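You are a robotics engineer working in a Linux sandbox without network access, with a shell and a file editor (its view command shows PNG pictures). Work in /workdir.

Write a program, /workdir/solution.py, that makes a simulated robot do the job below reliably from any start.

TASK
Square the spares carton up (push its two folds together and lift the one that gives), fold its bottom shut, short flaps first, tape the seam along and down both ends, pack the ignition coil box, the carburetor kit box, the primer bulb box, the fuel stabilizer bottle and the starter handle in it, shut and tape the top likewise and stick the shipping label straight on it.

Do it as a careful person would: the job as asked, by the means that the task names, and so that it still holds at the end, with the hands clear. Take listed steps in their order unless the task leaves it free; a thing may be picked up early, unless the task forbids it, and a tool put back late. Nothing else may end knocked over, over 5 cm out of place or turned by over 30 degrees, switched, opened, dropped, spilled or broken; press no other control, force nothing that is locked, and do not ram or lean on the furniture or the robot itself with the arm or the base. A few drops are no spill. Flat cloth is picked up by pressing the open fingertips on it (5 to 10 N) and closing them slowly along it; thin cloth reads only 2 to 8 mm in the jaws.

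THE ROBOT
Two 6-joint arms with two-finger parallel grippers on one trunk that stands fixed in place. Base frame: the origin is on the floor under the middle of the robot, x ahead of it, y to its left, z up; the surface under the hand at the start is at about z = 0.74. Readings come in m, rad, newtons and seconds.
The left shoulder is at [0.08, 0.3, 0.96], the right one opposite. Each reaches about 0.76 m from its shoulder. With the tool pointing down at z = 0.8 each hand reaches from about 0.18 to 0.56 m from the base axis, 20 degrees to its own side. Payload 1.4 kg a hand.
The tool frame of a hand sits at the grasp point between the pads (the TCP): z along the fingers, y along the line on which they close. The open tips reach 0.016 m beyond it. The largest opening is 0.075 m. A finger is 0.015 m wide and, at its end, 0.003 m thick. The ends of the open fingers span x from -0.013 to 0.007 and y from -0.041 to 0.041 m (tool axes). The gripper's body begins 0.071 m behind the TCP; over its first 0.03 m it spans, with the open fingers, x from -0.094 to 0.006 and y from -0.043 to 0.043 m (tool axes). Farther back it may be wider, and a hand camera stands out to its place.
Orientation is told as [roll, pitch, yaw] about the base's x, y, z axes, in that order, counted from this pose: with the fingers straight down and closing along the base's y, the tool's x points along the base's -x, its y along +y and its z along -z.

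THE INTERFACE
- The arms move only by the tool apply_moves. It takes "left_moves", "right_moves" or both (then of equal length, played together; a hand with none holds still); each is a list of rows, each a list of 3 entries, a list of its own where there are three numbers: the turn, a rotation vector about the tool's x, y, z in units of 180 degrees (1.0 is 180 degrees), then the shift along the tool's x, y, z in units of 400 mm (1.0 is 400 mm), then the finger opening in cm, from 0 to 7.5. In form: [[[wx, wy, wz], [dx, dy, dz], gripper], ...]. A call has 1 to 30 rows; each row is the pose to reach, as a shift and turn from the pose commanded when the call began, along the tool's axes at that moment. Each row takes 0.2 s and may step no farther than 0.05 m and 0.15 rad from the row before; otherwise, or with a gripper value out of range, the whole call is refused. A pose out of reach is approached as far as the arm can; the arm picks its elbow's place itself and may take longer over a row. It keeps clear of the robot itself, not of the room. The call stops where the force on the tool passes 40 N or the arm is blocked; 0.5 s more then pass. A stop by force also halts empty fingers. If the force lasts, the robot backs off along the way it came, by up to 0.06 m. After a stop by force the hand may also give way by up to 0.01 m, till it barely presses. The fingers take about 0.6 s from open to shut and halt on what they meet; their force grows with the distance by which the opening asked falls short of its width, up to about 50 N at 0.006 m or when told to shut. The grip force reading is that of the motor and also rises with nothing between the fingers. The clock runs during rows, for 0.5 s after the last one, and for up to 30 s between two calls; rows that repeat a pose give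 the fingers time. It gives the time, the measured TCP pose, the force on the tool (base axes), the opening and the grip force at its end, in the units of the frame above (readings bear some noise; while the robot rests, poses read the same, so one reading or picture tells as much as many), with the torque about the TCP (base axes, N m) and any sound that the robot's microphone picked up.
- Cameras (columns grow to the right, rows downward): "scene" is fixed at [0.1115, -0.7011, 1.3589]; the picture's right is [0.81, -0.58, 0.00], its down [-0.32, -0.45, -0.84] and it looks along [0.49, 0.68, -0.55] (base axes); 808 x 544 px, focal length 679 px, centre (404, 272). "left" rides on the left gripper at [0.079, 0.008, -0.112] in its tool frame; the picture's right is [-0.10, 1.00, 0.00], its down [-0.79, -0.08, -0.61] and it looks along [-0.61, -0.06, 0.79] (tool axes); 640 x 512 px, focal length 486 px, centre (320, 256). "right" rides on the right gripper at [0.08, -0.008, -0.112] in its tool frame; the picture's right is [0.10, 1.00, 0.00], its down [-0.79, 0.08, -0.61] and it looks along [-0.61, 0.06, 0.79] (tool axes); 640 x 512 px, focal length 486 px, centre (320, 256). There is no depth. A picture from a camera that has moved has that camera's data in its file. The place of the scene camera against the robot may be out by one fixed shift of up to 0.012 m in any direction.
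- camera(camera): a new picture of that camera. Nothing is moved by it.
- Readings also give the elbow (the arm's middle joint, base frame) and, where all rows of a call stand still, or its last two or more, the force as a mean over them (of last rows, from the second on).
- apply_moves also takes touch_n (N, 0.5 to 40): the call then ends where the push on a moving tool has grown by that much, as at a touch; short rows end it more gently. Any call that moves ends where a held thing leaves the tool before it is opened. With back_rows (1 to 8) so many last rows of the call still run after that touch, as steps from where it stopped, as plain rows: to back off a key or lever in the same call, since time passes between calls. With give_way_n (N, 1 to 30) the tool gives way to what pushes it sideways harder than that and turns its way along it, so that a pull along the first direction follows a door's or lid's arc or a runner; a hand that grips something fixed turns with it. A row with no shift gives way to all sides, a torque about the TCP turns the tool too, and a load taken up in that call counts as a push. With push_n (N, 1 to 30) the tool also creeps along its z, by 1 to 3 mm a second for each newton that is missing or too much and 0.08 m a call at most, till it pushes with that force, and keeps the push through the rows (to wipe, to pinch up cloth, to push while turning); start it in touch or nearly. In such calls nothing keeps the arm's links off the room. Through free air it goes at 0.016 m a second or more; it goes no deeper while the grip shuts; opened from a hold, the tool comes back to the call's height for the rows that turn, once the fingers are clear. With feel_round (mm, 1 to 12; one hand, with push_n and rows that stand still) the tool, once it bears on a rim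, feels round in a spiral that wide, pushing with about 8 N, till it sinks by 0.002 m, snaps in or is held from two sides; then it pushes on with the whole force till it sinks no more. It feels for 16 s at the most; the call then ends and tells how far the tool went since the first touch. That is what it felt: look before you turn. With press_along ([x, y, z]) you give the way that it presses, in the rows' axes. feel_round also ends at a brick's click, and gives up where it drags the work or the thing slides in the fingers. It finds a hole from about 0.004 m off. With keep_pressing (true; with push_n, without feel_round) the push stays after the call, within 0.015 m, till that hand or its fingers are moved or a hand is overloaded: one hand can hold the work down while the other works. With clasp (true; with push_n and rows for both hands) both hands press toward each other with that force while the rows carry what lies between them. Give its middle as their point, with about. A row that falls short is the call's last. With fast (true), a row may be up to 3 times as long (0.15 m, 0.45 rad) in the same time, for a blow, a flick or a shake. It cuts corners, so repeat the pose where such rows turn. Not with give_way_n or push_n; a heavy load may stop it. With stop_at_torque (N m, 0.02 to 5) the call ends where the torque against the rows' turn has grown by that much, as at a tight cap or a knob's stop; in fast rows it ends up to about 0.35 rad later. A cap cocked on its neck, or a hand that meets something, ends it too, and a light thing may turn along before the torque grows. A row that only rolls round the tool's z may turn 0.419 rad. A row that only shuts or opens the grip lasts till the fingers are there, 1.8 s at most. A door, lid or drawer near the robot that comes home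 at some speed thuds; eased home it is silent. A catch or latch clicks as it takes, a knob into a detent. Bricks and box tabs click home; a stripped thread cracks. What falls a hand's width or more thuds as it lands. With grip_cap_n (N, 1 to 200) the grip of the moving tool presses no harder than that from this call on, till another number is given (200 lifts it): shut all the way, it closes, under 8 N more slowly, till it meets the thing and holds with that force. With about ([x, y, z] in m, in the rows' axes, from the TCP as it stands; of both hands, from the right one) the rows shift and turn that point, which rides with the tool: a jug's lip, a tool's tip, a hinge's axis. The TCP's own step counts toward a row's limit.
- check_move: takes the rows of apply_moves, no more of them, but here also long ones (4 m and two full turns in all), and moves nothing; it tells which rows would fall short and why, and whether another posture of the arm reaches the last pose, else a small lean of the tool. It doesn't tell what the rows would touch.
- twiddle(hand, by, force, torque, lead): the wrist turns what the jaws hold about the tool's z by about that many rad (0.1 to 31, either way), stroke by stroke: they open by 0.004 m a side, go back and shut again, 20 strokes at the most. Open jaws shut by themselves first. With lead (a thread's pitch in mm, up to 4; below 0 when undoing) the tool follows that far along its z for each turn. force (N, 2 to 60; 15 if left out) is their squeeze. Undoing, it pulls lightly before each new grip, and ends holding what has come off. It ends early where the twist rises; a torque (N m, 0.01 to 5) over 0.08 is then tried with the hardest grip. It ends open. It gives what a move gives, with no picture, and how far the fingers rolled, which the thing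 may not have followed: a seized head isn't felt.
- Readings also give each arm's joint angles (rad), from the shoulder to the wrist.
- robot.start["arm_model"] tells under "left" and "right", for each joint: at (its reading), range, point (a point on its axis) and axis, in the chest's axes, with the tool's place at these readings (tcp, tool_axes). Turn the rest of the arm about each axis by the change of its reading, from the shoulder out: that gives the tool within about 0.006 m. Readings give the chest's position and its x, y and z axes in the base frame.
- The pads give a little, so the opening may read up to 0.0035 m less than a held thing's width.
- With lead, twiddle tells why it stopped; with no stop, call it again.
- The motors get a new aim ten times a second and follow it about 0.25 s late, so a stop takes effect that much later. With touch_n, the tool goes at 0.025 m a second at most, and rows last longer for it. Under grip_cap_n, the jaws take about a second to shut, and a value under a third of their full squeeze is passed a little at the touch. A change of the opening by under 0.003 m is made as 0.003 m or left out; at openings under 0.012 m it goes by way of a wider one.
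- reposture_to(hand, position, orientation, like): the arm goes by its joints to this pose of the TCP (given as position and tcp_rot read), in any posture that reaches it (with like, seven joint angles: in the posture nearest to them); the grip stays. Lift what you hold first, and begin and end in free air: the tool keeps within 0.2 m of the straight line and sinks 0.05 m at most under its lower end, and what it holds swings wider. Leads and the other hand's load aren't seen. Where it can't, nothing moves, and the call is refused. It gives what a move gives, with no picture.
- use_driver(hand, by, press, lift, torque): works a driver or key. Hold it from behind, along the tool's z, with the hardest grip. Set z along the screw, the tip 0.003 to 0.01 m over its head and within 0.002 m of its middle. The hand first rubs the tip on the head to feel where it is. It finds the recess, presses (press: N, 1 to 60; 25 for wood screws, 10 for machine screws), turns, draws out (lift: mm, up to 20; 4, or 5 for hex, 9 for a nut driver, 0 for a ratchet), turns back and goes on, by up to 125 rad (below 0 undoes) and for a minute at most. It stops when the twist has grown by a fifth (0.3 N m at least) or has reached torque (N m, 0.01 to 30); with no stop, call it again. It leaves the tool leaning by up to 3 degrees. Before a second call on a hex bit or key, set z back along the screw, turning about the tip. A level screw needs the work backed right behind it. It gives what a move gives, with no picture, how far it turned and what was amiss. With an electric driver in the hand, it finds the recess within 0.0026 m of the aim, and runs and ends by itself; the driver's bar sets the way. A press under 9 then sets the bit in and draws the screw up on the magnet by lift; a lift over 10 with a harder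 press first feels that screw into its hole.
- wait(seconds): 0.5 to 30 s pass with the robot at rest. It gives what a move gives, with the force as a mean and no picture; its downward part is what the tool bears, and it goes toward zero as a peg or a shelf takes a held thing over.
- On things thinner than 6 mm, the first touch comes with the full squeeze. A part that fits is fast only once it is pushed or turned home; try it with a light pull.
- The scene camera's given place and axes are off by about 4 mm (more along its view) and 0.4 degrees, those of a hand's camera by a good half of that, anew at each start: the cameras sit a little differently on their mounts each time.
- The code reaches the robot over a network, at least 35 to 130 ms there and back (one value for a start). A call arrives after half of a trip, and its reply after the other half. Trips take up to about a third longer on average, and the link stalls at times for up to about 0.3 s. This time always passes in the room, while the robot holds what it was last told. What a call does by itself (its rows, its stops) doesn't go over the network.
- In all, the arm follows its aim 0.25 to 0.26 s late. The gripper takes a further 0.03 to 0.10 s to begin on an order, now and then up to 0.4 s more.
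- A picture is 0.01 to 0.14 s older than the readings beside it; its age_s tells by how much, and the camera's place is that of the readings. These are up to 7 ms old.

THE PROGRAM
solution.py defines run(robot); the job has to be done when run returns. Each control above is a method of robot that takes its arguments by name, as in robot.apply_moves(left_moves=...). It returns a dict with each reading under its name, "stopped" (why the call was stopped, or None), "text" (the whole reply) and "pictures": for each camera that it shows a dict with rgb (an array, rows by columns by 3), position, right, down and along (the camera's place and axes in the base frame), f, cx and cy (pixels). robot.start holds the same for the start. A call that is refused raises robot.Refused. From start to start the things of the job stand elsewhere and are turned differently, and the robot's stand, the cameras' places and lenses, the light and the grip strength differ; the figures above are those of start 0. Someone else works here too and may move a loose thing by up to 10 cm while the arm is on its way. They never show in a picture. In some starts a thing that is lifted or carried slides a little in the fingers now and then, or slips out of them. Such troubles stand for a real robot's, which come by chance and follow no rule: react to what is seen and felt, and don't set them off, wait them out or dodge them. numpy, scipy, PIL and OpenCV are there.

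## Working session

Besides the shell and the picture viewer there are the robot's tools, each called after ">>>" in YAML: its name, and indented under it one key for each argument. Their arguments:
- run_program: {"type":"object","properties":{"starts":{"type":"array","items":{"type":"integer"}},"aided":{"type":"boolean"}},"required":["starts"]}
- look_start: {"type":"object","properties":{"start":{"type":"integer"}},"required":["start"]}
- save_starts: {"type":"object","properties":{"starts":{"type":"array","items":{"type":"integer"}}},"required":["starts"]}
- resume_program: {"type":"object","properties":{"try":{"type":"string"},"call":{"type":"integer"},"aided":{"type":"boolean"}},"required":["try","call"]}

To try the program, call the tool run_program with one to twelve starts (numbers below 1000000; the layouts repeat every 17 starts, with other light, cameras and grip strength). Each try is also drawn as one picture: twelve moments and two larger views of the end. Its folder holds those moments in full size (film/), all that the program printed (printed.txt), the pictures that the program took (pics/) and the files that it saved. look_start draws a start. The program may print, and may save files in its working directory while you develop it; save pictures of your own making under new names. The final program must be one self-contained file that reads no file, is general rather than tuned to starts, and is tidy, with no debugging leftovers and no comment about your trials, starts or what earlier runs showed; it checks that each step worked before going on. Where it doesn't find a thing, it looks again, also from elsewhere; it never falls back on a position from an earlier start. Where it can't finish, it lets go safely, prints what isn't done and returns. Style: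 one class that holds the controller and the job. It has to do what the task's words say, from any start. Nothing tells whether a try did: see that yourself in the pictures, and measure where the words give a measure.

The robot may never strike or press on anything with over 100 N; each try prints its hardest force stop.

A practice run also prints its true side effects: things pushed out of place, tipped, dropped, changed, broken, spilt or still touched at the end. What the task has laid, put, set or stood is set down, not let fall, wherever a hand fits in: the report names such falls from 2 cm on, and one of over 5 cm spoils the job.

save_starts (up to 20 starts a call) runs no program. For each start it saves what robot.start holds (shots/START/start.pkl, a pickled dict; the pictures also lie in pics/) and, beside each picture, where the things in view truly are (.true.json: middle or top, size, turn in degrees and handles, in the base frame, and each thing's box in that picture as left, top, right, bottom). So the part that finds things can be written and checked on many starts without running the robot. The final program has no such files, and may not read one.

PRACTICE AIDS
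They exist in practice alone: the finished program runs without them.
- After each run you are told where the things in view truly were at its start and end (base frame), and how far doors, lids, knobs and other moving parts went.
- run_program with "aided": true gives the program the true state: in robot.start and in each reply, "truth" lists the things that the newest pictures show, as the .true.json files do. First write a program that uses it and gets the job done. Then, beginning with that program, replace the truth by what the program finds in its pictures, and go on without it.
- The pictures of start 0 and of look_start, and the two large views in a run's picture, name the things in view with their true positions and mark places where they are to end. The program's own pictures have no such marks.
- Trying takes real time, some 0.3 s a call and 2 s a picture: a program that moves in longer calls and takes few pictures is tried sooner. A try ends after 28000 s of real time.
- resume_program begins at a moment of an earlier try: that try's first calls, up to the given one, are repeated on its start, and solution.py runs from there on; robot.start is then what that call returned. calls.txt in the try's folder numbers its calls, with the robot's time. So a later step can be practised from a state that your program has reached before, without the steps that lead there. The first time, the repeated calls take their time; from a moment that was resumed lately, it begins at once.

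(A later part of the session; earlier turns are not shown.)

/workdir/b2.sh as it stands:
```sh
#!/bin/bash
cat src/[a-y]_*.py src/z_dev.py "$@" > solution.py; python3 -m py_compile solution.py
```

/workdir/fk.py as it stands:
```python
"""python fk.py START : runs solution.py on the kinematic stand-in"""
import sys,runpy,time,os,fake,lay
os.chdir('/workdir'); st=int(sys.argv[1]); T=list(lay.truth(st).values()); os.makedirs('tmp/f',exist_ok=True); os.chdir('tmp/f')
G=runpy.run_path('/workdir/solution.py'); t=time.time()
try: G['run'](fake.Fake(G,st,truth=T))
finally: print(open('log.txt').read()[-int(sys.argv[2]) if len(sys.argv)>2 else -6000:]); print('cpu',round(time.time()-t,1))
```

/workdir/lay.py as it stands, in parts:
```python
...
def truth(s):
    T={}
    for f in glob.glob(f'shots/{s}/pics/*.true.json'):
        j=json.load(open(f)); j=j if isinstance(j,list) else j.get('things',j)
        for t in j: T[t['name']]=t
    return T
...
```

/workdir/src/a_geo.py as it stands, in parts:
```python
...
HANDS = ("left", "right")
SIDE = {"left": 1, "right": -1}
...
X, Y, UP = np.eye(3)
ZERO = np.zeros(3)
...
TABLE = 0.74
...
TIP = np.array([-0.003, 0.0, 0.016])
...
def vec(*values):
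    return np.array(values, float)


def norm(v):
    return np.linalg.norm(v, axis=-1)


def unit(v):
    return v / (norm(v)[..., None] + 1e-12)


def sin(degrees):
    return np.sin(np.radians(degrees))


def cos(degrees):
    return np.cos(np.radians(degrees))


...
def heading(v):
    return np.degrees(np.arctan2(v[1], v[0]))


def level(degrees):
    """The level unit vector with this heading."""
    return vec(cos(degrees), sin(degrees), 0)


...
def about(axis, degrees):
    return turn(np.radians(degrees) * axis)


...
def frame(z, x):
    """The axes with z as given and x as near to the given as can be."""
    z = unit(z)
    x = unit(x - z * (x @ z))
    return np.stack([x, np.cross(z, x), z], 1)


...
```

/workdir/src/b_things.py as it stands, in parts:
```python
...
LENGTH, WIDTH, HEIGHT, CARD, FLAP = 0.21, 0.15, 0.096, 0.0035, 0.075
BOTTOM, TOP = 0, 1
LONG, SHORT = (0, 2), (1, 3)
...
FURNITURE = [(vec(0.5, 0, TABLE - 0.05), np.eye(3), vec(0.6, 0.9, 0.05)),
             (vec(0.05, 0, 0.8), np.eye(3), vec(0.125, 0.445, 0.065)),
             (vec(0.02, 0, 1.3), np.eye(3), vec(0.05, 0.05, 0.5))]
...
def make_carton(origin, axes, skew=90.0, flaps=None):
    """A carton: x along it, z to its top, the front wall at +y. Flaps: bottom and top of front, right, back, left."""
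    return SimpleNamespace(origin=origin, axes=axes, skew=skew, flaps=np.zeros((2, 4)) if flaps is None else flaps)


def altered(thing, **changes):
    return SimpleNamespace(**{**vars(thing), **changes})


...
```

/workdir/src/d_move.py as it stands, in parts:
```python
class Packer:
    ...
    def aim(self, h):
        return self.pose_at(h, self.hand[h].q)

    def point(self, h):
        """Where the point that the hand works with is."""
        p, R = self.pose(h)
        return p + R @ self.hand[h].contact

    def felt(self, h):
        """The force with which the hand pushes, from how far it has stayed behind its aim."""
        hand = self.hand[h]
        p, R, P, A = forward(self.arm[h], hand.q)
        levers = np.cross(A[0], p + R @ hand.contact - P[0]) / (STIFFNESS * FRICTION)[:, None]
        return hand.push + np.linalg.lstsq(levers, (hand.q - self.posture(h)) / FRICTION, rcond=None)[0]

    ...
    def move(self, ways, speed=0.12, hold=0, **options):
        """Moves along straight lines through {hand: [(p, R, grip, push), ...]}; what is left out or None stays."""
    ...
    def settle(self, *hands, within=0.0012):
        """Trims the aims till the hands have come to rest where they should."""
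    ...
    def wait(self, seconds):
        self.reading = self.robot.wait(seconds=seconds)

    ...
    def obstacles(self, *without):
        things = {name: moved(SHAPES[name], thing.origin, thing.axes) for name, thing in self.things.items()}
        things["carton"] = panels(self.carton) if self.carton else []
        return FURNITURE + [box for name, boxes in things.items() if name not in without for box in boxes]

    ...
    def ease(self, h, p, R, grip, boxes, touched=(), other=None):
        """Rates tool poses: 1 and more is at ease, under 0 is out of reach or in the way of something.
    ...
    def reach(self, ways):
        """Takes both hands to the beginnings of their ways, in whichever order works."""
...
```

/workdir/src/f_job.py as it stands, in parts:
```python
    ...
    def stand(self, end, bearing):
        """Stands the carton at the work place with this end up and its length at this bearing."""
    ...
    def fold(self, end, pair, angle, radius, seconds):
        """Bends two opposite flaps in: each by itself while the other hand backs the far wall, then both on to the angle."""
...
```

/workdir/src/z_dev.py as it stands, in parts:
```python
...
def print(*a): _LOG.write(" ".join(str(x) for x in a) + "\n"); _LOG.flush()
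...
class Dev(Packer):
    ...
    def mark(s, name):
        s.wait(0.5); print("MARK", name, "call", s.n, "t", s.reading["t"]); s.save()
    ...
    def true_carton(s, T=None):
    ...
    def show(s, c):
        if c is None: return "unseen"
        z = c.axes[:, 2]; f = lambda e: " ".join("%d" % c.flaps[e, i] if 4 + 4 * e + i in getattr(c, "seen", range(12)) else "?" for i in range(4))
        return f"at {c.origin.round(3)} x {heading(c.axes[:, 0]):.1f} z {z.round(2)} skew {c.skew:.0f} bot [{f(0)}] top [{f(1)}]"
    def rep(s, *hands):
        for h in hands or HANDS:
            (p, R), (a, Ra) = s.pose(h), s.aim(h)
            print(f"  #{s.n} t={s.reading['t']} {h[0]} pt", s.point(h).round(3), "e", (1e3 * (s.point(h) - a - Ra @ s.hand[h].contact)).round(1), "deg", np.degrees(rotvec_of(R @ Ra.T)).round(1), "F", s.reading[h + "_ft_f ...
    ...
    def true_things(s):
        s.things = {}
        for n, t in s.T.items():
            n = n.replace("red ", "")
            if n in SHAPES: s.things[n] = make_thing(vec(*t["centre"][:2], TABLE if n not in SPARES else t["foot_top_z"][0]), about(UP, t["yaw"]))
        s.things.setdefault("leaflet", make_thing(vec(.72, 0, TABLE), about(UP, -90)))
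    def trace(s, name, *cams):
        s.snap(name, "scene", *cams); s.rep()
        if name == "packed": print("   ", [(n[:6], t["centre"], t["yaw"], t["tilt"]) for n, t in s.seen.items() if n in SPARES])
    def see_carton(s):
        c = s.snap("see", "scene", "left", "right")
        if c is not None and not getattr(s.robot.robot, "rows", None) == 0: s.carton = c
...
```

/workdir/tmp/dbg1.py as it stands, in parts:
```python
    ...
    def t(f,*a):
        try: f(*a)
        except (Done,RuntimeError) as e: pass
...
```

```bash
cd /workdir
cat e4.py; echo ------; cat e7.py; echo -----; grep -n "def \|^class " lib.py; sed -n '/def tipR/,/^def [a-z]/p' lib.py | head -30
```

```text
def run(robot):
    d=Dev(robot,3,'/workdir/runs/008_start3/mark_touch.pkl')
    c=d.T['spares carton']; o=V(*c['centre'][:2],0.74); C=Rz(c['yaw']); ex,ey=C[:,0],C[:,1]
    def tool(dirn,phi): return zx(dirn*cosd(phi)-UP*sind(phi),-ey)
    def at(tip,dirn,phi,F=0,dn=0):
        R=tool(dirn,phi)
        return (tip-0.016*R[:,2]+0.003*R[:,0],R,0,F*dirn-dn*UP)
    def tipz(h): p,R=d.pose(h); return (p+0.016*R[:,2]-0.003*R[:,0])[2]
    A=o-0.108*ex; Cc=o+0.258*ex
    d.go(left=at(A-0.012*ex+0.002*UP,ex,58),right=at(Cc+0.012*ex+0.002*UP,-ex,60),hold=1)
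    d.go(left=at(A-0.008*ex,ex,58,0,4),right=at(Cc+0.008*ex,-ex,60,0,4),hold=2)
    zl,zr=tipz('left'),tipz('right'); print('table',zl,zr)
    for dz in (5,7,3.5):
        off=0
        for k in range(6):
            b=Cc+(zr-0.74+dz*1e-3+off)*UP
            d.go(left=at(A,ex,58,0,3),right=at(b+0.003*ex,-ex,60),hold=1,quiet=True); e=zr+dz*1e-3-tipz('right'); print('e',e)
            if abs(e)<0.0006: break
            off+=e
        d.go(left=at(A,ex,58,5,3),right=at(b,-ex,60,5),hold=2); print('dz',tipz('left')-zl,tipz('right')-zr)
        d.go(left=at(A,ex,58,30,4),right=at(b,-ex,60,30),hold=2); print('dz',tipz('left')-zl,tipz('right')-zr)
        d.go(right=at(b+0.015*UP,-ex,60,30),v=0.003,hold=1); print('dz',tipz('left')-zl,tipz('right')-zr)
        d.snap(f'z{dz}',['right'])
        if d.T['spares carton back wall']['now']<170: break
        d.go(left=at(A,ex,58,0,3),right=at(b,-ex,60,0),quiet=True)
        d.go(right=at(Cc+0.008*ex,-ex,60,0,4),quiet=True)
    d.mark('open')
    c=d.T['spares carton']; o=V(*c['centre'][:2],0.74); A=o-0.108*ex; B=o+0.105*ex+0.0035*UP
    def arc(th,F):
        b=B+0.15*(ex*cosd(th)+UP*sind(th)); u=unit(A-b); t=at(b+0.003*ex-0.002*UP,-ex,60)
        return dict(left=(*at(A,ex,58)[:3],F*ex*abs(u@ex)-3*UP),right=(*t[:3],F*u))
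    d.go(**arc(12,12)); d.snap('a12',['right'])
    for th in range(15,91,5):
        d.go(**arc(th,8),v=0.005,quiet=th%15>0)
        if th%15==0: d.snap(f'a{th}',['right'])
    d.snap('sq',['scene','left']); d.mark('sq')
    p=d.goal['right'][0]
    d.go(right=(p+0.04*ex+0.03*UP,None,None,0*UP),left=(d.goal['left'][0]-0.02*ex+0.01*UP,None,None,0*UP))
    d.snap('rel'); d.wait(3); d.snap('rel3'); d.wait(20); d.snap('rel20')
------
def tipat(tip,R,g=0,F=0*UP): return (tip-0.016*R[:,2]+0.003*R[:,0],R,g,F)
def frame(d):
    T=d.T; c=T['spares carton']; return c
def run(robot):
    d=Dev(robot,3,'/workdir/runs/012_start3/mark_sq.pkl')
    c=d.T['spares carton']; o=V(*c['centre'][:2],0.74); C=Rz(c['yaw']); ex,ey=C[:,0],C[:,1]
    def tool(dirn,phi): return zx(dirn*cosd(phi)-UP*sind(phi),-ey)
    B=o+0.105*ex+0.0035*UP
    def arc(th,F,up=0):
        b=B+0.15*(ex*cosd(th)+UP*sind(th)); return tipat(b+0.003*ex+up*UP,tool(-ex,np.interp(th,[110,150],[60,78])),0,-F*UP)
    d.go(right=arc(97,6),hold=1)
    d.go(left=[(d.goal['left'][0]-0.02*ex+0.02*UP,None,None,0*UP),(d.goal['left'][0]-0.12*ex+0.17*UP,)])
    d.go(right=[arc(t,5) for t in range(100,151,5)],v=0.01); d.snap('a150',['right'])
    d.go(right=[arc(t,2) for t in range(145,94,-5)]+[arc(90,0,0.01),arc(85,0,0.04)],v=0.01); d.snap('rel',['right','scene'])
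    d.mark('square')
    c=d.T['spares carton']; C=Rz(c['yaw']); M=V(*c['centre'][:2],0.74+0.0785)
    def clasp(M,C,u,gap,F,beta=55):
        ex=C[:,0]; ey=C[:,1]; U=ey*cosd(u)-UP*sind(u); X=-ey*sind(u)-UP*cosd(u)
        return {h:tipat(M-s*ex*(0.1085+0.002+gap),zx(s*ex*cosd(beta)+U*sind(beta),X),0,s*F*ex) for h,s in(('left',1),('right',-1))}
    k=clasp(M,C,80,0.03,0)
    d.go(left=[(k['left'][0]+.08*UP,k['left'][1]),k['left']],right=[(k['right'][0]+.12*UP,k['right'][1]),k['right']])
    d.go(**clasp(M,C,80,0,0),v=.01); d.go(**clasp(M,C,80,0,7),hold=1); d.snap('clasp',['scene'])
    d.go(**clasp(M+.03*UP,C,80,0,7),v=.015); M=V(.42,.03,M[2]); C=Rz(-90)
    d.go(**clasp(M+.03*UP,C,80,0,7),v=.02);d.snap('moved',['scene']); d.go(**clasp(M,C,80,0,7),v=.01); d.go(**clasp(M,C,80,0,0)); d.go(**clasp(M,C,80,0.025,0),v=.015); d.snap('down',['scene'])
    c=d.T['spares carton']; C=Rz(c['yaw']); M=V(*c['centre'][:2],0.74+0.0785)
    d.go(**clasp(M,C,38,0.025,0)); d.go(**clasp(M,C,38,0,0),v=.01); d.go(**clasp(M,C,38,0,7),hold=1); d.snap('clasp2',['scene'])
    for k in range(1,7):
        a=15*k; m=V(M[0]+(.36-M[0])*k/6,M[1],0.74+0.015+0.0785*cosd(a)+0.123*sind(a))
        d.go(**clasp(m,C,38+a,0,7),v=.02)
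        if k%2==0: d.snap(f'tip{a}')
    m[2]=0.74+0.123
    d.go(**clasp(m,C,128,0,7),v=.006); d.go(**clasp(m,C,128,0,0)); d.go(**clasp(m,C,128,0.025,0),v=.015); d.snap('up',['scene'])
    d.go(**clasp(m,C,90,0.05,0)); d.go(**clasp(m+.12*UP,C,90,0.08,0)); d.snap('up2',['scene','left','right']); d.mark('up'); print(d.T)
-----
6:def rpy(r): return Rot.from_euler('xyz',r).as_matrix()@R0
7:def rv(v): return Rot.from_rotvec(np.asarray(v,float)).as_matrix()
8:def logr(R): return Rot.from_matrix(R).as_rotvec()
9:def Rz(a): return rv([0,0,np.radians(a)])
10:def Ry(a): return rv([0,np.radians(a),0])
11:def Rx(a): return rv([np.radians(a),0,0])
12:def V(*a): return np.array(a,float)
13:def unit(v): v=np.asarray(v,float); return v/np.linalg.norm(v)
14:def sind(a): return np.sin(np.radians(a))
15:def cosd(a): return np.cos(np.radians(a))
16:def zx(z,x):
18:def zy(z,y):
21:class Arm:
22:    def __init__(s,m,chest):
27:    def fk(s,q,full=False):
36:    def grav(s,q):
41:    def dq(s,q): return s.cal[:6]+np.radians([0,.09,.12,.3,.3,.3])*s.grav(q)
42:    def true(s,q):
44:    def solve(s,p,R,q):
50:    def jac(s,q,at=V(0,0,0)):
52:    def ik(s,p,R,q=None,n=60):
63:def ARMS():
67:def print(*a): _LOG.write(' '.join(str(x) for x in a)+'\n'); _LOG.flush()
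70:class Dev:
71:    def __init__(s,robot,cal=None,state=None):
82:    def mark(s,name):
85:    def sync(s,h):
87:    def upd(s,r):
90:    def q(s,h): return np.array(s.r[h+'_joint angles'])[IDX]
91:    def pose(s,h): return s.arm[h].true(s.q(h))
92:    def pos(s,h): return s.pose(h)[0]
93:    def rot(s,h): return s.pose(h)[1]
94:    def go(s,left=None,right=None,v=0.03,w=0.11,hold=0,quiet=False,ff=1,**kw):
141:    def settle(s,hs=HANDS,n=2,tol=0.002):
149:    def rep(s,hs=HANDS):
156:    def post(s,h,p,R,like=None):
160:    def jpath(s,h,p,R,g=None):
163:    def wait(s,t): s.r=s.robot.wait(seconds=t); s.n+=1; s.upd(s.r)
164:    def cam(s,c):
171:    def snap(s,name,cams=('scene',)):
178:    def state(s,name=''):
183:def view(d,h,tgt,az,el,dist,roll=0,up=10):
190:def bestq(d,h,p,R,n=12):
197:def ik0(a,p,R):
213:def tipat(tip,R,g=0,F=0*UP): return (tip-0.016*R[:,2]+0.003*R[:,0],R,g,F)
214:def path(f,As,**kw): L=[f(a,**kw) for a in As]; return {h:[l[h] for l in L] for h in L[0]}
218:def gun(c,t,gam,F=0*UP):
222:def roller(d):
```

```bash
cd /workdir; cat lay.py | head -30; python3 - <<'E'
import lay,numpy as np
for s in range(17):
    T=lay.truth(s); c=T['spares carton']; 
    print(s,'carton',np.round(c['centre'],3),c['yaw'],'|',' '.join('%s(%.2f,%.2f,%d)'%(n[:4],*t['centre'][:2],t['yaw']) for n,t in T.items() if not n.startswith('spares') and 'yaw' in t))
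E
```

```text
import json,glob,cv2,numpy as np
def truth(s):
    T={}
    for f in glob.glob(f'shots/{s}/pics/*.true.json'):
        j=json.load(open(f)); j=j if isinstance(j,list) else j.get('things',j)
        for t in j: T[t['name']]=t
    return T
if __name__=='__main__':
  ims=[]
  for s in range(17):
    T=truth(s); im=np.full((300,400,3),255,'u1'); f=lambda p:(int(200-p[1]*300),int(280-p[0]*300))
    def rect(c,sz,yaw,col,off=(0,0)):
        a=np.radians(yaw); R=np.array([[np.cos(a),-np.sin(a)],[np.sin(a),np.cos(a)]])
        P=[f(np.array(c[:2])+R@(np.array([x*sz[0]/2,y*sz[1]/2])+off)) for x,y in((1,1),(1,-1),(-1,-1),(-1,1))]; cv2.polylines(im,[np.array(P)],True,col,1,cv2.LINE_AA)
    rect((.05,0),(.22,.86),0,(150,150,150))
    for y in(.3,-.3): cv2.circle(im,f((.06,y)),int(.53*300),(220,220,220))
    cv2.circle(im,f((.41,-.02)),int(.13*300),(200,200,255))
    for n,t in T.items():
        if n=='spares carton': rect(t['centre'],(.36,.247),t['yaw'],(0,120,200),(.075,0)); rect(t['centre'],(.21,.096),t['yaw'],(0,120,200))
        elif 'carton' in n or 'size' not in t: continue
        elif 'gun' in n: rect(t['centre'],(.31,.12),t['yaw'],(0,0,255))
        else: rect(t['centre'],t['size'],t['yaw'],{'i':(255,0,0),'c':(0,160,0),'p':(0,140,255),'f':(0,0,200)}.get(n[0],(0,0,0)))
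    c=json.load(open(glob.glob(f'shots/{s}/pics/*scene.json')[0]))
    cv2.putText(im,f"{s} cam {np.round(c['position'],2)}",(3,14),0,.45,(0,0,0)); ims.append(im)
  ims+=[ims[0]*0]*3; cv2.imwrite('v/a.png',np.vstack([np.hstack(ims[i:i+5]) for i in range(0,20,5)]))
0 carton [0.35  0.035 0.742] 2.0 | igni(0.58,0.36,4) carb(0.35,0.23,122) prim(0.48,0.30,-134) fuel(0.31,0.46,176) star(0.25,0.34,-90) ship(0.53,-0.34,-63)
1 carton [0.492 0.053 0.742] -87.0 | igni(0.67,0.39,84) carb(0.42,0.22,-174) prim(0.47,0.46,-85) fuel(0.59,0.23,-103) star(0.31,0.17,57) ship(0.55,-0.46,-62) red (0.35,-0.38,91)
2 carton [0.368 0.031 0.742] -119.0 | igni(0.36,0.32,-30) carb(0.23,0.22,-22) prim(0.41,0.46,-153) fuel(0.48,0.22,-10) star(0.54,0.33,123) ship(0.43,-0.37,-101)
3 carton [0.357 0.124 0.742] -76.0 | igni(0.57,0.30,-24) carb(0.28,0.44,23) prim(0.44,0.49,-74) fuel(0.40,0.35,-61) star(0.29,0.32,-93) ship(0.55,-0.34,-63)
4 carton [ 0.443 -0.014  0.742] -71.0 | igni(0.67,0.24,135) carb(0.67,0.40,-152) prim(0.45,0.28,-168) fuel(0.29,0.40,-147) star(0.27,0.21,7) ship(0.49,-0.36,-100)
5 carton [0.417 0.001 0.742] -97.0 | igni(0.59,0.01,93) carb(0.47,0.41,36) prim(0.55,0.19,-59) fuel(0.45,0.22,-170) star(0.31,0.28,52) ship(0.53,-0.30,-93) red (0.35,-0.40,79) labe(0.56,-0.30,-93)Traceback (most recent call last):
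  File "<stdin>", line 3, in <module>
KeyError: 'spares carton'
```

```bash
cd /workdir; wc v/truth.txt; head -c 900 v/truth.txt; python3 - <<'E'
import lay,numpy as np
for s in range(17):
    T=lay.truth(s); c=T.get('spares carton'); 
    print(s,'carton',c and (np.round(c['centre'][:2],2),c['yaw']),'|',' '.join('%s(%.2f,%.2f,%d)'%(n[:4],*t['centre'][:2],t['yaw']) for n,t in T.items() if not n.startswith('spares') and 'yaw' in t and not n.startswith('ship')))
E
```

```text
  197  2164 15675 v/truth.txt
0 L [0.327, 0.2984, 0.9992] R [0.2721, -0.0091, 0.9567] [0.017, 0.002, 0.007] chest [-0.0, -0.0001, 0.9601] cam [ 0.1115 -0.7011  1.3589] 678.6 486.4 486.4
     spares carton [0.35, 0.035, 0.742] [0.21, 0.096, 0.004] 2.0
     ignition coil box [0.581, 0.357, 0.758] [0.085, 0.052, 0.036] 4.0
     spares carton inside [0.352, -0.007, 0.818] [0.198, 0.138] 2.0
     carburetor kit box [0.346, 0.229, 0.752] [0.075, 0.048, 0.024] 122.0
     primer bulb box [0.476, 0.297, 0.756] [0.05, 0.04, 0.032] -134.0
     fuel stabilizer bottle [0.307, 0.458, 0.753] [0.088, 0.044, 0.026] 176.0
     starter handle [0.248, 0.343, 0.75] [0.078, 0.044, 0.02] -90.0
     shipping label [0.534, -0.339, 0.815] [0.076, 0.114, 0.0] -63.0
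     spares carton left wall [0.32, 0.034, 0.748] [0.395, 0.037, 0.749] 2.0
     spares carton back wall [0.5, 0.041, 0.751] [0.605, 0.045, 0.749] 178.0
1 L [0.223, 0.5076, 1.0211] 0 carton (array([0.35, 0.04]), 2.0) | igni(0.58,0.36,4) carb(0.35,0.23,122) prim(0.48,0.30,-134) fuel(0.31,0.46,176) star(0.25,0.34,-90)
1 carton (array([0.49, 0.05]), -87.0) | igni(0.67,0.39,84) carb(0.42,0.22,-174) prim(0.47,0.46,-85) fuel(0.59,0.23,-103) star(0.31,0.17,57) red (0.35,-0.38,91)
2 carton (array([0.37, 0.03]), -119.0) | igni(0.36,0.32,-30) carb(0.23,0.22,-22) prim(0.41,0.46,-153) fuel(0.48,0.22,-10) star(0.54,0.33,123)
3 carton (array([0.36, 0.12]), -76.0) | igni(0.57,0.30,-24) carb(0.28,0.44,23) prim(0.44,0.49,-74) fuel(0.40,0.35,-61) star(0.29,0.32,-93)
4 carton (array([ 0.44, -0.01]), -71.0) | igni(0.67,0.24,135) carb(0.67,0.40,-152) prim(0.45,0.28,-168) fuel(0.29,0.40,-147) star(0.27,0.21,7)
5 carton (array([0.42, 0.  ]), -97.0) | igni(0.59,0.01,93) carb(0.47,0.41,36) prim(0.55,0.19,-59) fuel(0.45,0.22,-170) star(0.31,0.28,52) red (0.35,-0.40,79) labe(0.56,-0.30,-93)
6 carton None | igni(0.45,0.34,-116) carb(0.56,0.47,178) prim(0.43,0.48,-119) fuel(0.58,0.27,-17) star(0.32,0.43,33)
7 carton (array([0.42, 0.12]), -67.0) | igni(0.52,0.35,-41) carb(0.63,0.49,-71) prim(0.26,0.45,-3) fuel(0.61,0.16,30) star(0.28,0.27,120) red (0.34,-0.32,102)
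8 carton (array([ 0.47, -0.05]), -111.0) | igni(0.66,0.14,93) carb(0.54,0.23,86) prim(0.41,0.41,-54) fuel(0.49,0.13,164) star(0.41,0.26,-47)
9 carton (array([0.49, 0.11]), -120.0) | igni(0.69,0.20,-58) carb(0.56,0.51,56) prim(0.73,0.37,-136) fuel(0.70,0.52,102) star(0.55,0.40,-60)
10 carton (array([0.32, 0.02]), -77.0) | igni(0.51,0.27,-173) carb(0.61,0.45,174) prim(0.41,0.21,-81) fuel(0.52,0.16,-35) star(0.38,0.30,-179)
11 carton (array([ 0.36, -0.04]), -72.0) | igni(0.56,0.41,-121) carb(0.37,0.37,-43) prim(0.46,0.34,-63) fuel(0.52,0.22,12) star(0.29,0.23,21)
12 carton (array([0.39, 0.09]), -84.0) | igni(0.24,0.43,-26) carb(0.58,0.28,-11) prim(0.47,0.26,150) fuel(0.41,0.42,40) star(0.29,0.28,-57) red (0.25,-0.33,94) labe(0.45,-0.37,-61)
13 carton None | igni(0.46,0.23,-61) carb(0.51,0.40,-146) prim(0.66,0.31,81) fuel(0.55,-0.01,-105) star(0.38,0.38,-85) red (0.29,-0.43,88) labe(0.49,-0.30,-100)
14 carton (array([0.35, 0.06]), -63.0) | igni(0.61,0.11,85) carb(0.34,0.29,163) prim(0.67,0.38,68) fuel(0.38,0.40,108) star(0.45,0.29,99)
15 carton (array([ 0.3 , -0.25]), -125.0) | igni(0.48,-0.17,41) carb(0.60,-0.03,48) prim(0.51,0.05,43) fuel(0.36,0.07,-119) star(0.37,-0.04,42) leaf(0.49,-0.49,-137)
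16 carton (array([0.33, 0.1 ]), -83.0) | igni(0.62,0.26,-125) carb(0.33,0.47,43) prim(0.50,0.22,-19) fuel(0.63,0.39,-25) star(0.39,0.35,-41)
```

```bash
cd /workdir; python3 lay.py; grep -E "^[0-9]+ L|spares carton \[" v/truth.txt | awk '/^[0-9]/{printf "\n%s ",$1} /spares/{printf "%s %s %s",$3,$4,$NF}'
```

```text
0 [0.35, 0.035, 2.0
1 [0.492, 0.053, -87.0
2 [0.368, 0.031, -119.0
3 [0.357, 0.124, -76.0
4 [0.443, -0.014, -71.0
5 [0.417, 0.001, -97.0
6 
7 [0.425, 0.12, -67.0
8 [0.469, -0.048, -111.0
9 [0.494, 0.106, -120.0
10 [0.324, 0.02, -77.0
11 [0.357, -0.042, -72.0
12 [0.388, 0.091, -84.0
13 
14 [0.348, 0.061, -63.0
15 [0.301, -0.247, -125.0
16 [0.334, 0.103, -83.0
```

View /workdir/v/a.png

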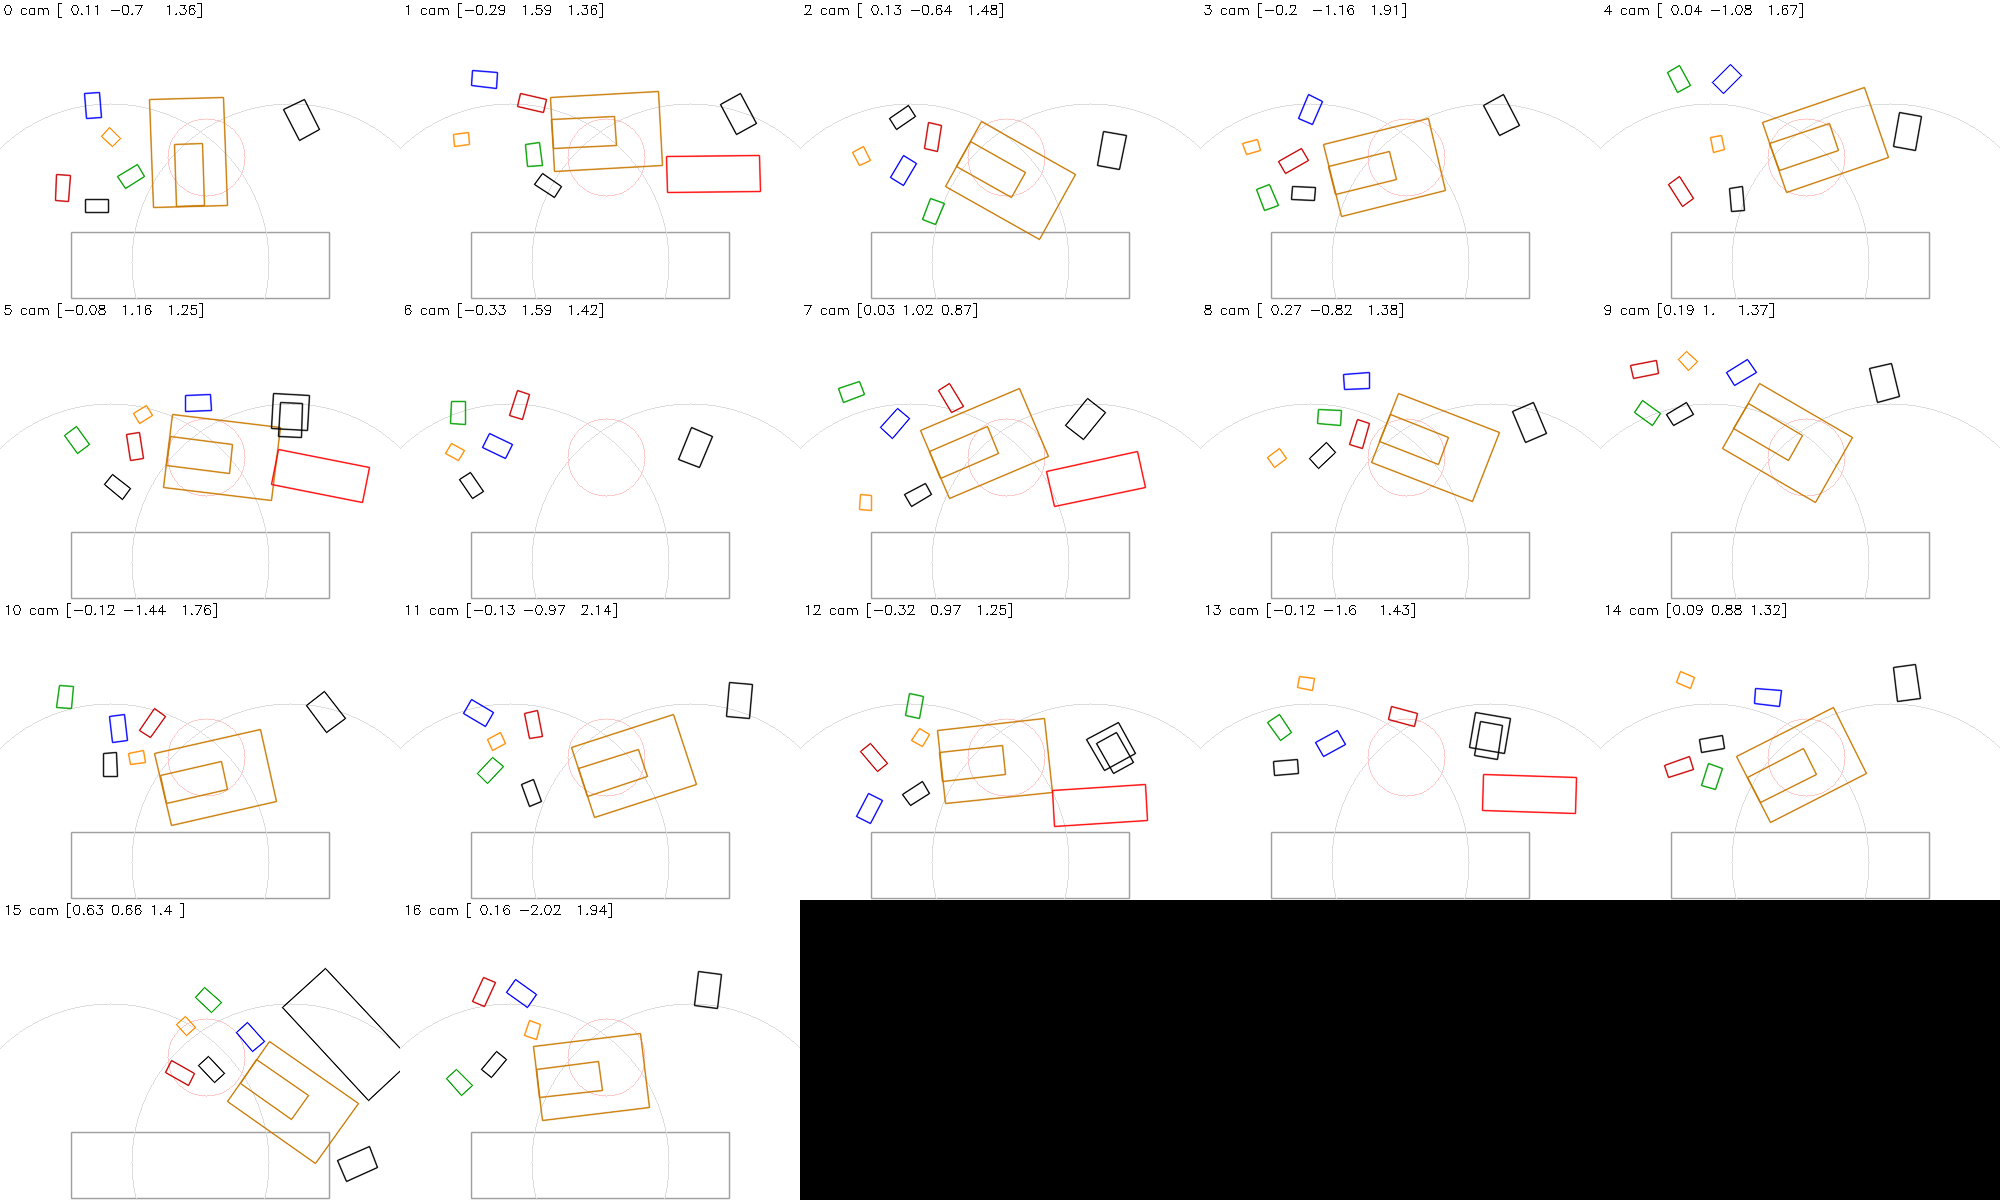

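```bash
cd /workdir; cat > src/e_square.py <<'E'

    # ------------------------------------------------------------ squaring the carton up

    @staticmethod
    def fold_pose(carton, h, skew, gap=0.0, rise=0.0, push=ZERO):
        """The pose in which a hand's shut tips bear with their leading corner on its fold of the lying carton."""
        along = level(heading(carton.axes[:, 0]))
        tip = (carton.origin + carton.axes[:, 1] * WIDTH / 2) * vec(1, 1, 0) + (TABLE + rise) * UP
        tip = tip - SIDE[h] * (LENGTH / 2 + 0.003 + gap) * along
        if h == "right":
            tip = tip + WIDTH * (along * cos(skew) + UP * sin(skew)) + 0.0015 * UP
        lean = np.interp(skew, [110, 150], [60, 78]) if h == "right" else 58
        R = frame(SIDE[h] * along * cos(lean) - UP * sin(lean), np.cross(along, UP))
        return tip - R @ TIP, R, 0, push

    def square_worth(self, carton):
        boxes = self.obstacles("carton")[1:]
        poses = [(h, skew, gap) for h in HANDS for skew, gap in ((0, 0.015), (45, 0), (90, 0), (140, 0))]
        return min(self.ease(h, *self.fold_pose(carton, h, skew, gap)[:2], 0, boxes, FURNITURE[:0])[0] for h, skew, gap in poses)

    def square(self, rise):
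        """Pushes the folds together, lifts the right one, and bends the walls past square so that they stay."""
        carton = self.carton
        along = level(heading(carton.axes[:, 0]))

        def at(h, *args, **options):
            return self.fold_pose(carton, h, *args, **options)

        def arc(skews, force):
            ways = {"left": [], "right": []}
            for skew in skews:
                way = unit(at("left", 0)[0] - at("right", skew)[0])
                ways["left"].append(at("left", 0, push=-force * along * (way @ along) - 3 * UP))
                ways["right"].append(at("right", skew, push=force * way))
            return ways

        def follows():
            hinge = self.point("left") + (LENGTH + 0.006) * along + 0.0015 * UP
            spot = self.point("right") - hinge
            print("   follows: r %.4f skew %.0f" % (norm(spot), np.degrees(np.arctan2(spot[2], spot @ along))), self.felt("right").round(1))
            return abs(norm(spot) - WIDTH) < 0.009

        skew = carton.skew if carton.skew > 10 else 0
        self.reach({h: [at(h, skew, 0.015, 0.03)] for h in HANDS})
        self.move({h: [at(h, skew, 0.012, 0.006)] for h in HANDS}, speed=0.06)
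        self.move({"left": [at("left", 0, 0.012, push=-4 * UP)], "right": [at("right", skew, 0.012, push=-4 * UP * (skew == 0))]},
                  speed=0.03, hold=2)
        self.rep()
        if not skew:
            rise += self.point("right")[2] - TABLE - 0.0015
            self.move({"left": [at("left", 0, push=-3 * UP)], "right": [at("right", 0, 0.004, rise)]}, speed=0.03, hold=1)
            self.settle("right", within=0.0008)
            self.rep()
            for force in (5, 30):
                self.move({"left": [at("left", 0, push=force * along - 4 * UP)], "right": [at("right", 0, 0, rise, -force * along)]}, hold=2)
                self.rep()
            self.move({"right": [at("right", 0, 0, rise + 0.015, -30 * along)]}, speed=0.015, hold=1)
            self.trace("lifted", "right")
            self.move(arc([12], 12))
        self.move(arc(np.arange(max(skew, 15), max(skew, 35) + 1, 5), 8), speed=0.03)
        if follows():
            self.move(arc(np.arange(max(skew, 35), 96, 5), 8), speed=0.05)
        if follows():
            self.move({"right": [at("right", 97, 0, 0.002, -6 * UP)]}, hold=1)
            self.move({"left": [at("left", 0, 0.02, 0.02), at("left", 0, 0.12, 0.17)]})
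            self.move({"right": [at("right", skew, 0, 0.002, -5 * UP) for skew in range(100, 146, 5)]}, speed=0.05)
            self.trace("over")
            self.wait(2)
            self.move({"right": [at("right", skew, 0, 0.002, -2 * UP) for skew in range(140, 94, -5)]
                       + [at("right", 90, 0, 0.012), at("right", 85, 0, 0.04)]}, speed=0.05)
            self.carton = altered(carton, skew=87.0)
        else:
            self.move({h: [(None, None, None, ZERO), (self.aim(h)[0] - 0.03 * SIDE[h] * along + 0.02 * UP,)] for h in HANDS}, speed=0.05)
E
cat > e25.py <<'E'
def run(robot):
    d=Dev(robot,cal=3); d.true_things(); d.place=vec(.39,0,0); fake=getattr(robot,'rows',None)==0
    t=d.T['spares carton']; A=about(UP,t['yaw'])@np.array([[1.,0,0],[0,0,1],[0,-1,0]])
    d.carton=make_carton(vec(*t['centre'][:2],TABLE+CARD+WIDTH/2),A,2.)
    print(d.show(d.carton),'|',d.show(d.true_carton()),d.square_worth(d.carton))
    d.square(.005); d.see_carton(); d.mark('square')
    d.stand(BOTTOM,90); d.mark('up')
    d.fold(BOTTOM,SHORT,120,.047,10); d.see_carton(); d.mark('short')
    d.stand(BOTTOM,130); d.mark('turned')
    for a in (128,135,141,147):
        ok=d.fold(BOTTOM,LONG,90,.057,2); d.see_carton(); print('LONG',ok)
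        if ok and not fake: break
        d.place=vec(.38,0,0); d.fold(BOTTOM,SHORT,a,.047,10); d.see_carton()
E
./b2.sh e25.py; python3 fk.py 3 30000 2>&1| grep -v "^==\|  #\|sweep" | tail -60
```

```text
at [0.357 0.124 0.818] x -76.0 z [0.97 0.24 0.  ] skew 2 bot [0 0 0 0] top [0 0 0 0] | at [0.357 0.123 0.819] x -76.5 z [0.97 0.23 0.  ] skew 2 bot [0 0 0 0] top [? ? 0 ?] 1.157431266706415
   follows: r 0.1211 skew 53 [-0.2  1.8 -3. ]
   follows: r 0.1211 skew 53 [-0.2  1.8 -3. ]
MARK square call 18 t 23.5
   carry plan -90 90 -inf
   carry plan 0 90 1.27
   carry plan -90 90 0.9165597944849558
MARK up call 35 t 48.8
flap plan (-0.02, {'left': np.int64(10552), 'right': np.int64(10566)}) 0.014580243760324987
MARK short call 60 t 91.3
   carry plan 0 130 -inf
   carry plan 0 -70.0 -inf

cpu 11.4
Traceback (most recent call last):
  File "/workdir/fk.py", line 5, in <module>
    try: G['run'](fake.Fake(G,st,truth=T))
         ~~~~~~~~^^^^^^^^^^^^^^^^^^^^^^^^^
  File "/workdir/solution.py", line 1232, in run
    d.stand(BOTTOM,130); d.mark('turned')
    ~~~~~~~^^^^^^^^^^^^
  File "/workdir/solution.py", line 775, in stand
    raise RuntimeError("the carton can't be clasped")
RuntimeError: the carton can't be clasped
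```

```bash
cd /workdir; sed -i "s/d.square(.005); d.see_carton();/d.square(.005); d.see_carton(); d.carton.skew=88 if fake else d.carton.skew;/" e25.py; ./b2.sh e25.py; python3 fk.py 3 30000 2>&1| grep -v "^==\|  #\|sweep" | tail -60
```

```text
at [0.357 0.124 0.818] x -76.0 z [0.97 0.24 0.  ] skew 2 bot [0 0 0 0] top [0 0 0 0] | at [0.357 0.123 0.819] x -76.5 z [0.97 0.23 0.  ] skew 2 bot [0 0 0 0] top [? ? 0 ?] 1.157431266706415
   follows: r 0.1211 skew 53 [-0.2  1.8 -3. ]
   follows: r 0.1211 skew 53 [-0.2  1.8 -3. ]
MARK square call 18 t 23.5
   carry plan -90 90 -inf
   carry plan 0 90 1.1300000000000001
   carry plan -90 90 0.9365849953404655
MARK up call 35 t 50.8
flap plan (-0.02, {'right': np.int64(9012), 'left': np.int64(9300)}) 1.2282183676777636
MARK short call 60 t 87.7
   carry plan 0 130 1.1300000000000001
MARK turned call 69 t 98.9
flap plan (0, {'left': np.int64(8298), 'right': np.int64(3999)}) 1.2165246898311035
LONG True
flap plan None -inf

cpu 12.4
Traceback (most recent call last):
  File "/workdir/fk.py", line 5, in <module>
    try: G['run'](fake.Fake(G,st,truth=T))
         ~~~~~~~~^^^^^^^^^^^^^^^^^^^^^^^^^
  File "/workdir/solution.py", line 1236, in run
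    d.place=vec(.38,0,0); d.fold(BOTTOM,SHORT,a,.047,10); d.see_carton()
                          ~~~~~~^^^^^^^^^^^^^^^^^^^^^^^^
  File "/workdir/solution.py", line 860, in fold
    work = self.plan_flaps(end, pair, 1, radius, [
  File "/workdir/solution.py", line 814, in plan_flaps
    raise RuntimeError("the flaps are out of reach")
RuntimeError: the flaps are out of reach
```

```bash
cd /workdir; python3 - <<'E'
s=open('e25.py').read()
s=s.replace("d.stand(BOTTOM,130); d.mark('turned')","d.stand(BOTTOM,140); d.mark('turned')").replace("if ok and not fake: break","if ok: break").replace("d.place=vec(.38,0,0); d.fold(BOTTOM,SHORT,a,.047,10); d.see_carton()","d.stand(BOTTOM,90); d.fold(BOTTOM,SHORT,a,.047,10); d.see_carton(); d.stand(BOTTOM,140)")
open('e25.py','w').write(s)
E
./b2.sh e25.py; python3 fk.py 3 30000 2>&1| tail -3
```

```text
LONG True

cpu 9.7
```

>>> run_program:
  starts: [3]
  aided: true

```text
start 3: the program crashed; ended at 119 s after 84 calls; force stops 0; side effects: none; picture: runs/041_start3/film.png
truly, at the start (base frame, m): spares carton middle [0.357, 0.124, 0.742], turned -76.0 degrees; ignition coil box middle [0.568, 0.298, 0.758], turned -24.0 degrees; spares carton inside top [0.316, 0.114, 0.818], turned -76.0 degrees; carburetor kit box middle [0.275, 0.443, 0.752], turned 23.0 degrees; primer bulb box middle [0.443, 0.494, 0.756], turned -74.0 degrees; fuel stabilizer bottle middle [0.397, 0.355, 0.753], turned -61.0 degrees; starter handle middle [0.289, 0.322, 0.75], turned -93.0 degrees; shipping label middle [0.549, -0.338, 0.815], turned -63.0 degrees; spares carton back bottom flap middle [0.308, -0.042, 0.751], turned to 0.0 degrees (shut 90.0, open 0.0); spares carton right bottom flap middle [0.319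, -0.071, 0.744], turned to -0.0 degrees (shut 90.0, open 0.0); spares carton front bottom flap middle [0.273, 0.103, 0.742], turned to 0.0 degrees (shut 90.0, open 0.0); spares carton back wall middle [0.392, -0.022, 0.751], turned to 178.0 degrees (shut 90.0, open 0.0); spares carton left bottom flap middle [0.27, 0.134, 0.748], turned to 0.0 degrees (shut 90.0, open 0.0); spares carton right wall middle [0.399, -0.052, 0.744], turned to 2.0 degrees (shut 90.0, open 0.0); spares carton left wall middle [0.35, 0.153, 0.748], turned to 2.0 degrees (shut 90.0, open 0.0); spares carton back top flap middle [0.476, -0.002, 0.751], turned to 0.0 degrees (shut 90.0, open 0.0)
truly, at the end (base frame, m): ignition coil box middle [0.568, 0.298, 0.758], turned -24.0 degrees; spares carton inside top [0.32, 0.09, 0.819], turned -73.0 degrees; carburetor kit box middle [0.275, 0.443, 0.752], turned 23.0 degrees; primer bulb box middle [0.443, 0.494, 0.756], turned -74.0 degrees; starter handle middle [0.289, 0.322, 0.75], turned -93.0 degrees; shipping label middle [0.549, -0.338, 0.815], turned -63.0 degrees; spares carton left wall middle [0.352, 0.131, 0.748], turned to 2.0 degrees (shut 90.0, open 0.0); spares carton left top flap middle [0.431, 0.155, 0.748], turned to 0.1 degrees (shut 90.0, open 0.0); spares carton right bottom flap middle [0.333, -0.094, 0.744], turned to 0.0 degrees (shut 90.0, open 0.0); spares carton front top flap middle [0.444, 0.127, 0.742], turned to -0.0 degrees (shut 90.0, open 0.0); spares carton right wall middle [0.412, -0.07, 0.744], turned to 2.0 degrees (shut 90.0, open 0.0); spares carton back bottom flap middle [0.321, -0.066, 0.751], turned to 0.1 degrees (shut 90.0, open 0.0); spares carton back wall middle [0.404, -0.041, 0.751],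 turned to 178.0 degrees (shut 90.0, open 0.0); spares carton left bottom flap middle [0.273, 0.108, 0.748], turned to 0.1 degrees (shut 90.0, open 0.0); spares carton front bottom flap middle [0.278, 0.078, 0.742], turned to -0.0 degrees (shut 90.0, open 0.0); spares carton right top flap middle [0.491, -0.047, 0.744], turned to 0.0 degrees (shut 90.0, open 0.0)
truly, parts that move: spares carton back bottom flap turns from 90 (shut) to 0 (open) degrees: 0 at the start, 0 to 0.1 on the way, 0.1 at the end; spares carton right bottom flap turns from 90 (shut) to 0 (open) degrees: -0 at the start, -0 to -0 on the way, 0 at the end; spares carton front bottom flap turns from 90 (shut) to 0 (open) degrees: 0 at the start, 0 to 0 on the way, -0 at the end; spares carton back wall turns from 90 (shut) to 0 (open) degrees: 178 at the start, 167.5 to 178 on the way, 178 at the end; spares carton left bottom flap turns from 90 (shut) to 0 (open) degrees: 0 at the start, 0 to 0.1 on the way, 0.1 at the end; spares carton right wall turns from 90 (shut) to 0 (open) degrees: 2 at the start, 2 to 12.5 on the way, 2 at the end; spares carton left wall turns from 90 (shut) to 0 (open) degrees: 2 at the start, 2 to 12.5 on the way, 2 at the end; spares carton back top flap turns from 90 (shut) to 0 (open) degrees: 0 at the start, 0 to 0.1 on the way, 0.1 at the end
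Traceback (most recent call last):
  File "solution.py", line 1230, in run
    d.stand(BOTTOM,90); d.mark('up')
    ~~~~~~~^^^^^^^^^^^
  File "solution.py", line 778, in stand
    raise RuntimeError("the carton didn't come to stand as it should")
RuntimeError: the carton didn't come to stand as it should
```

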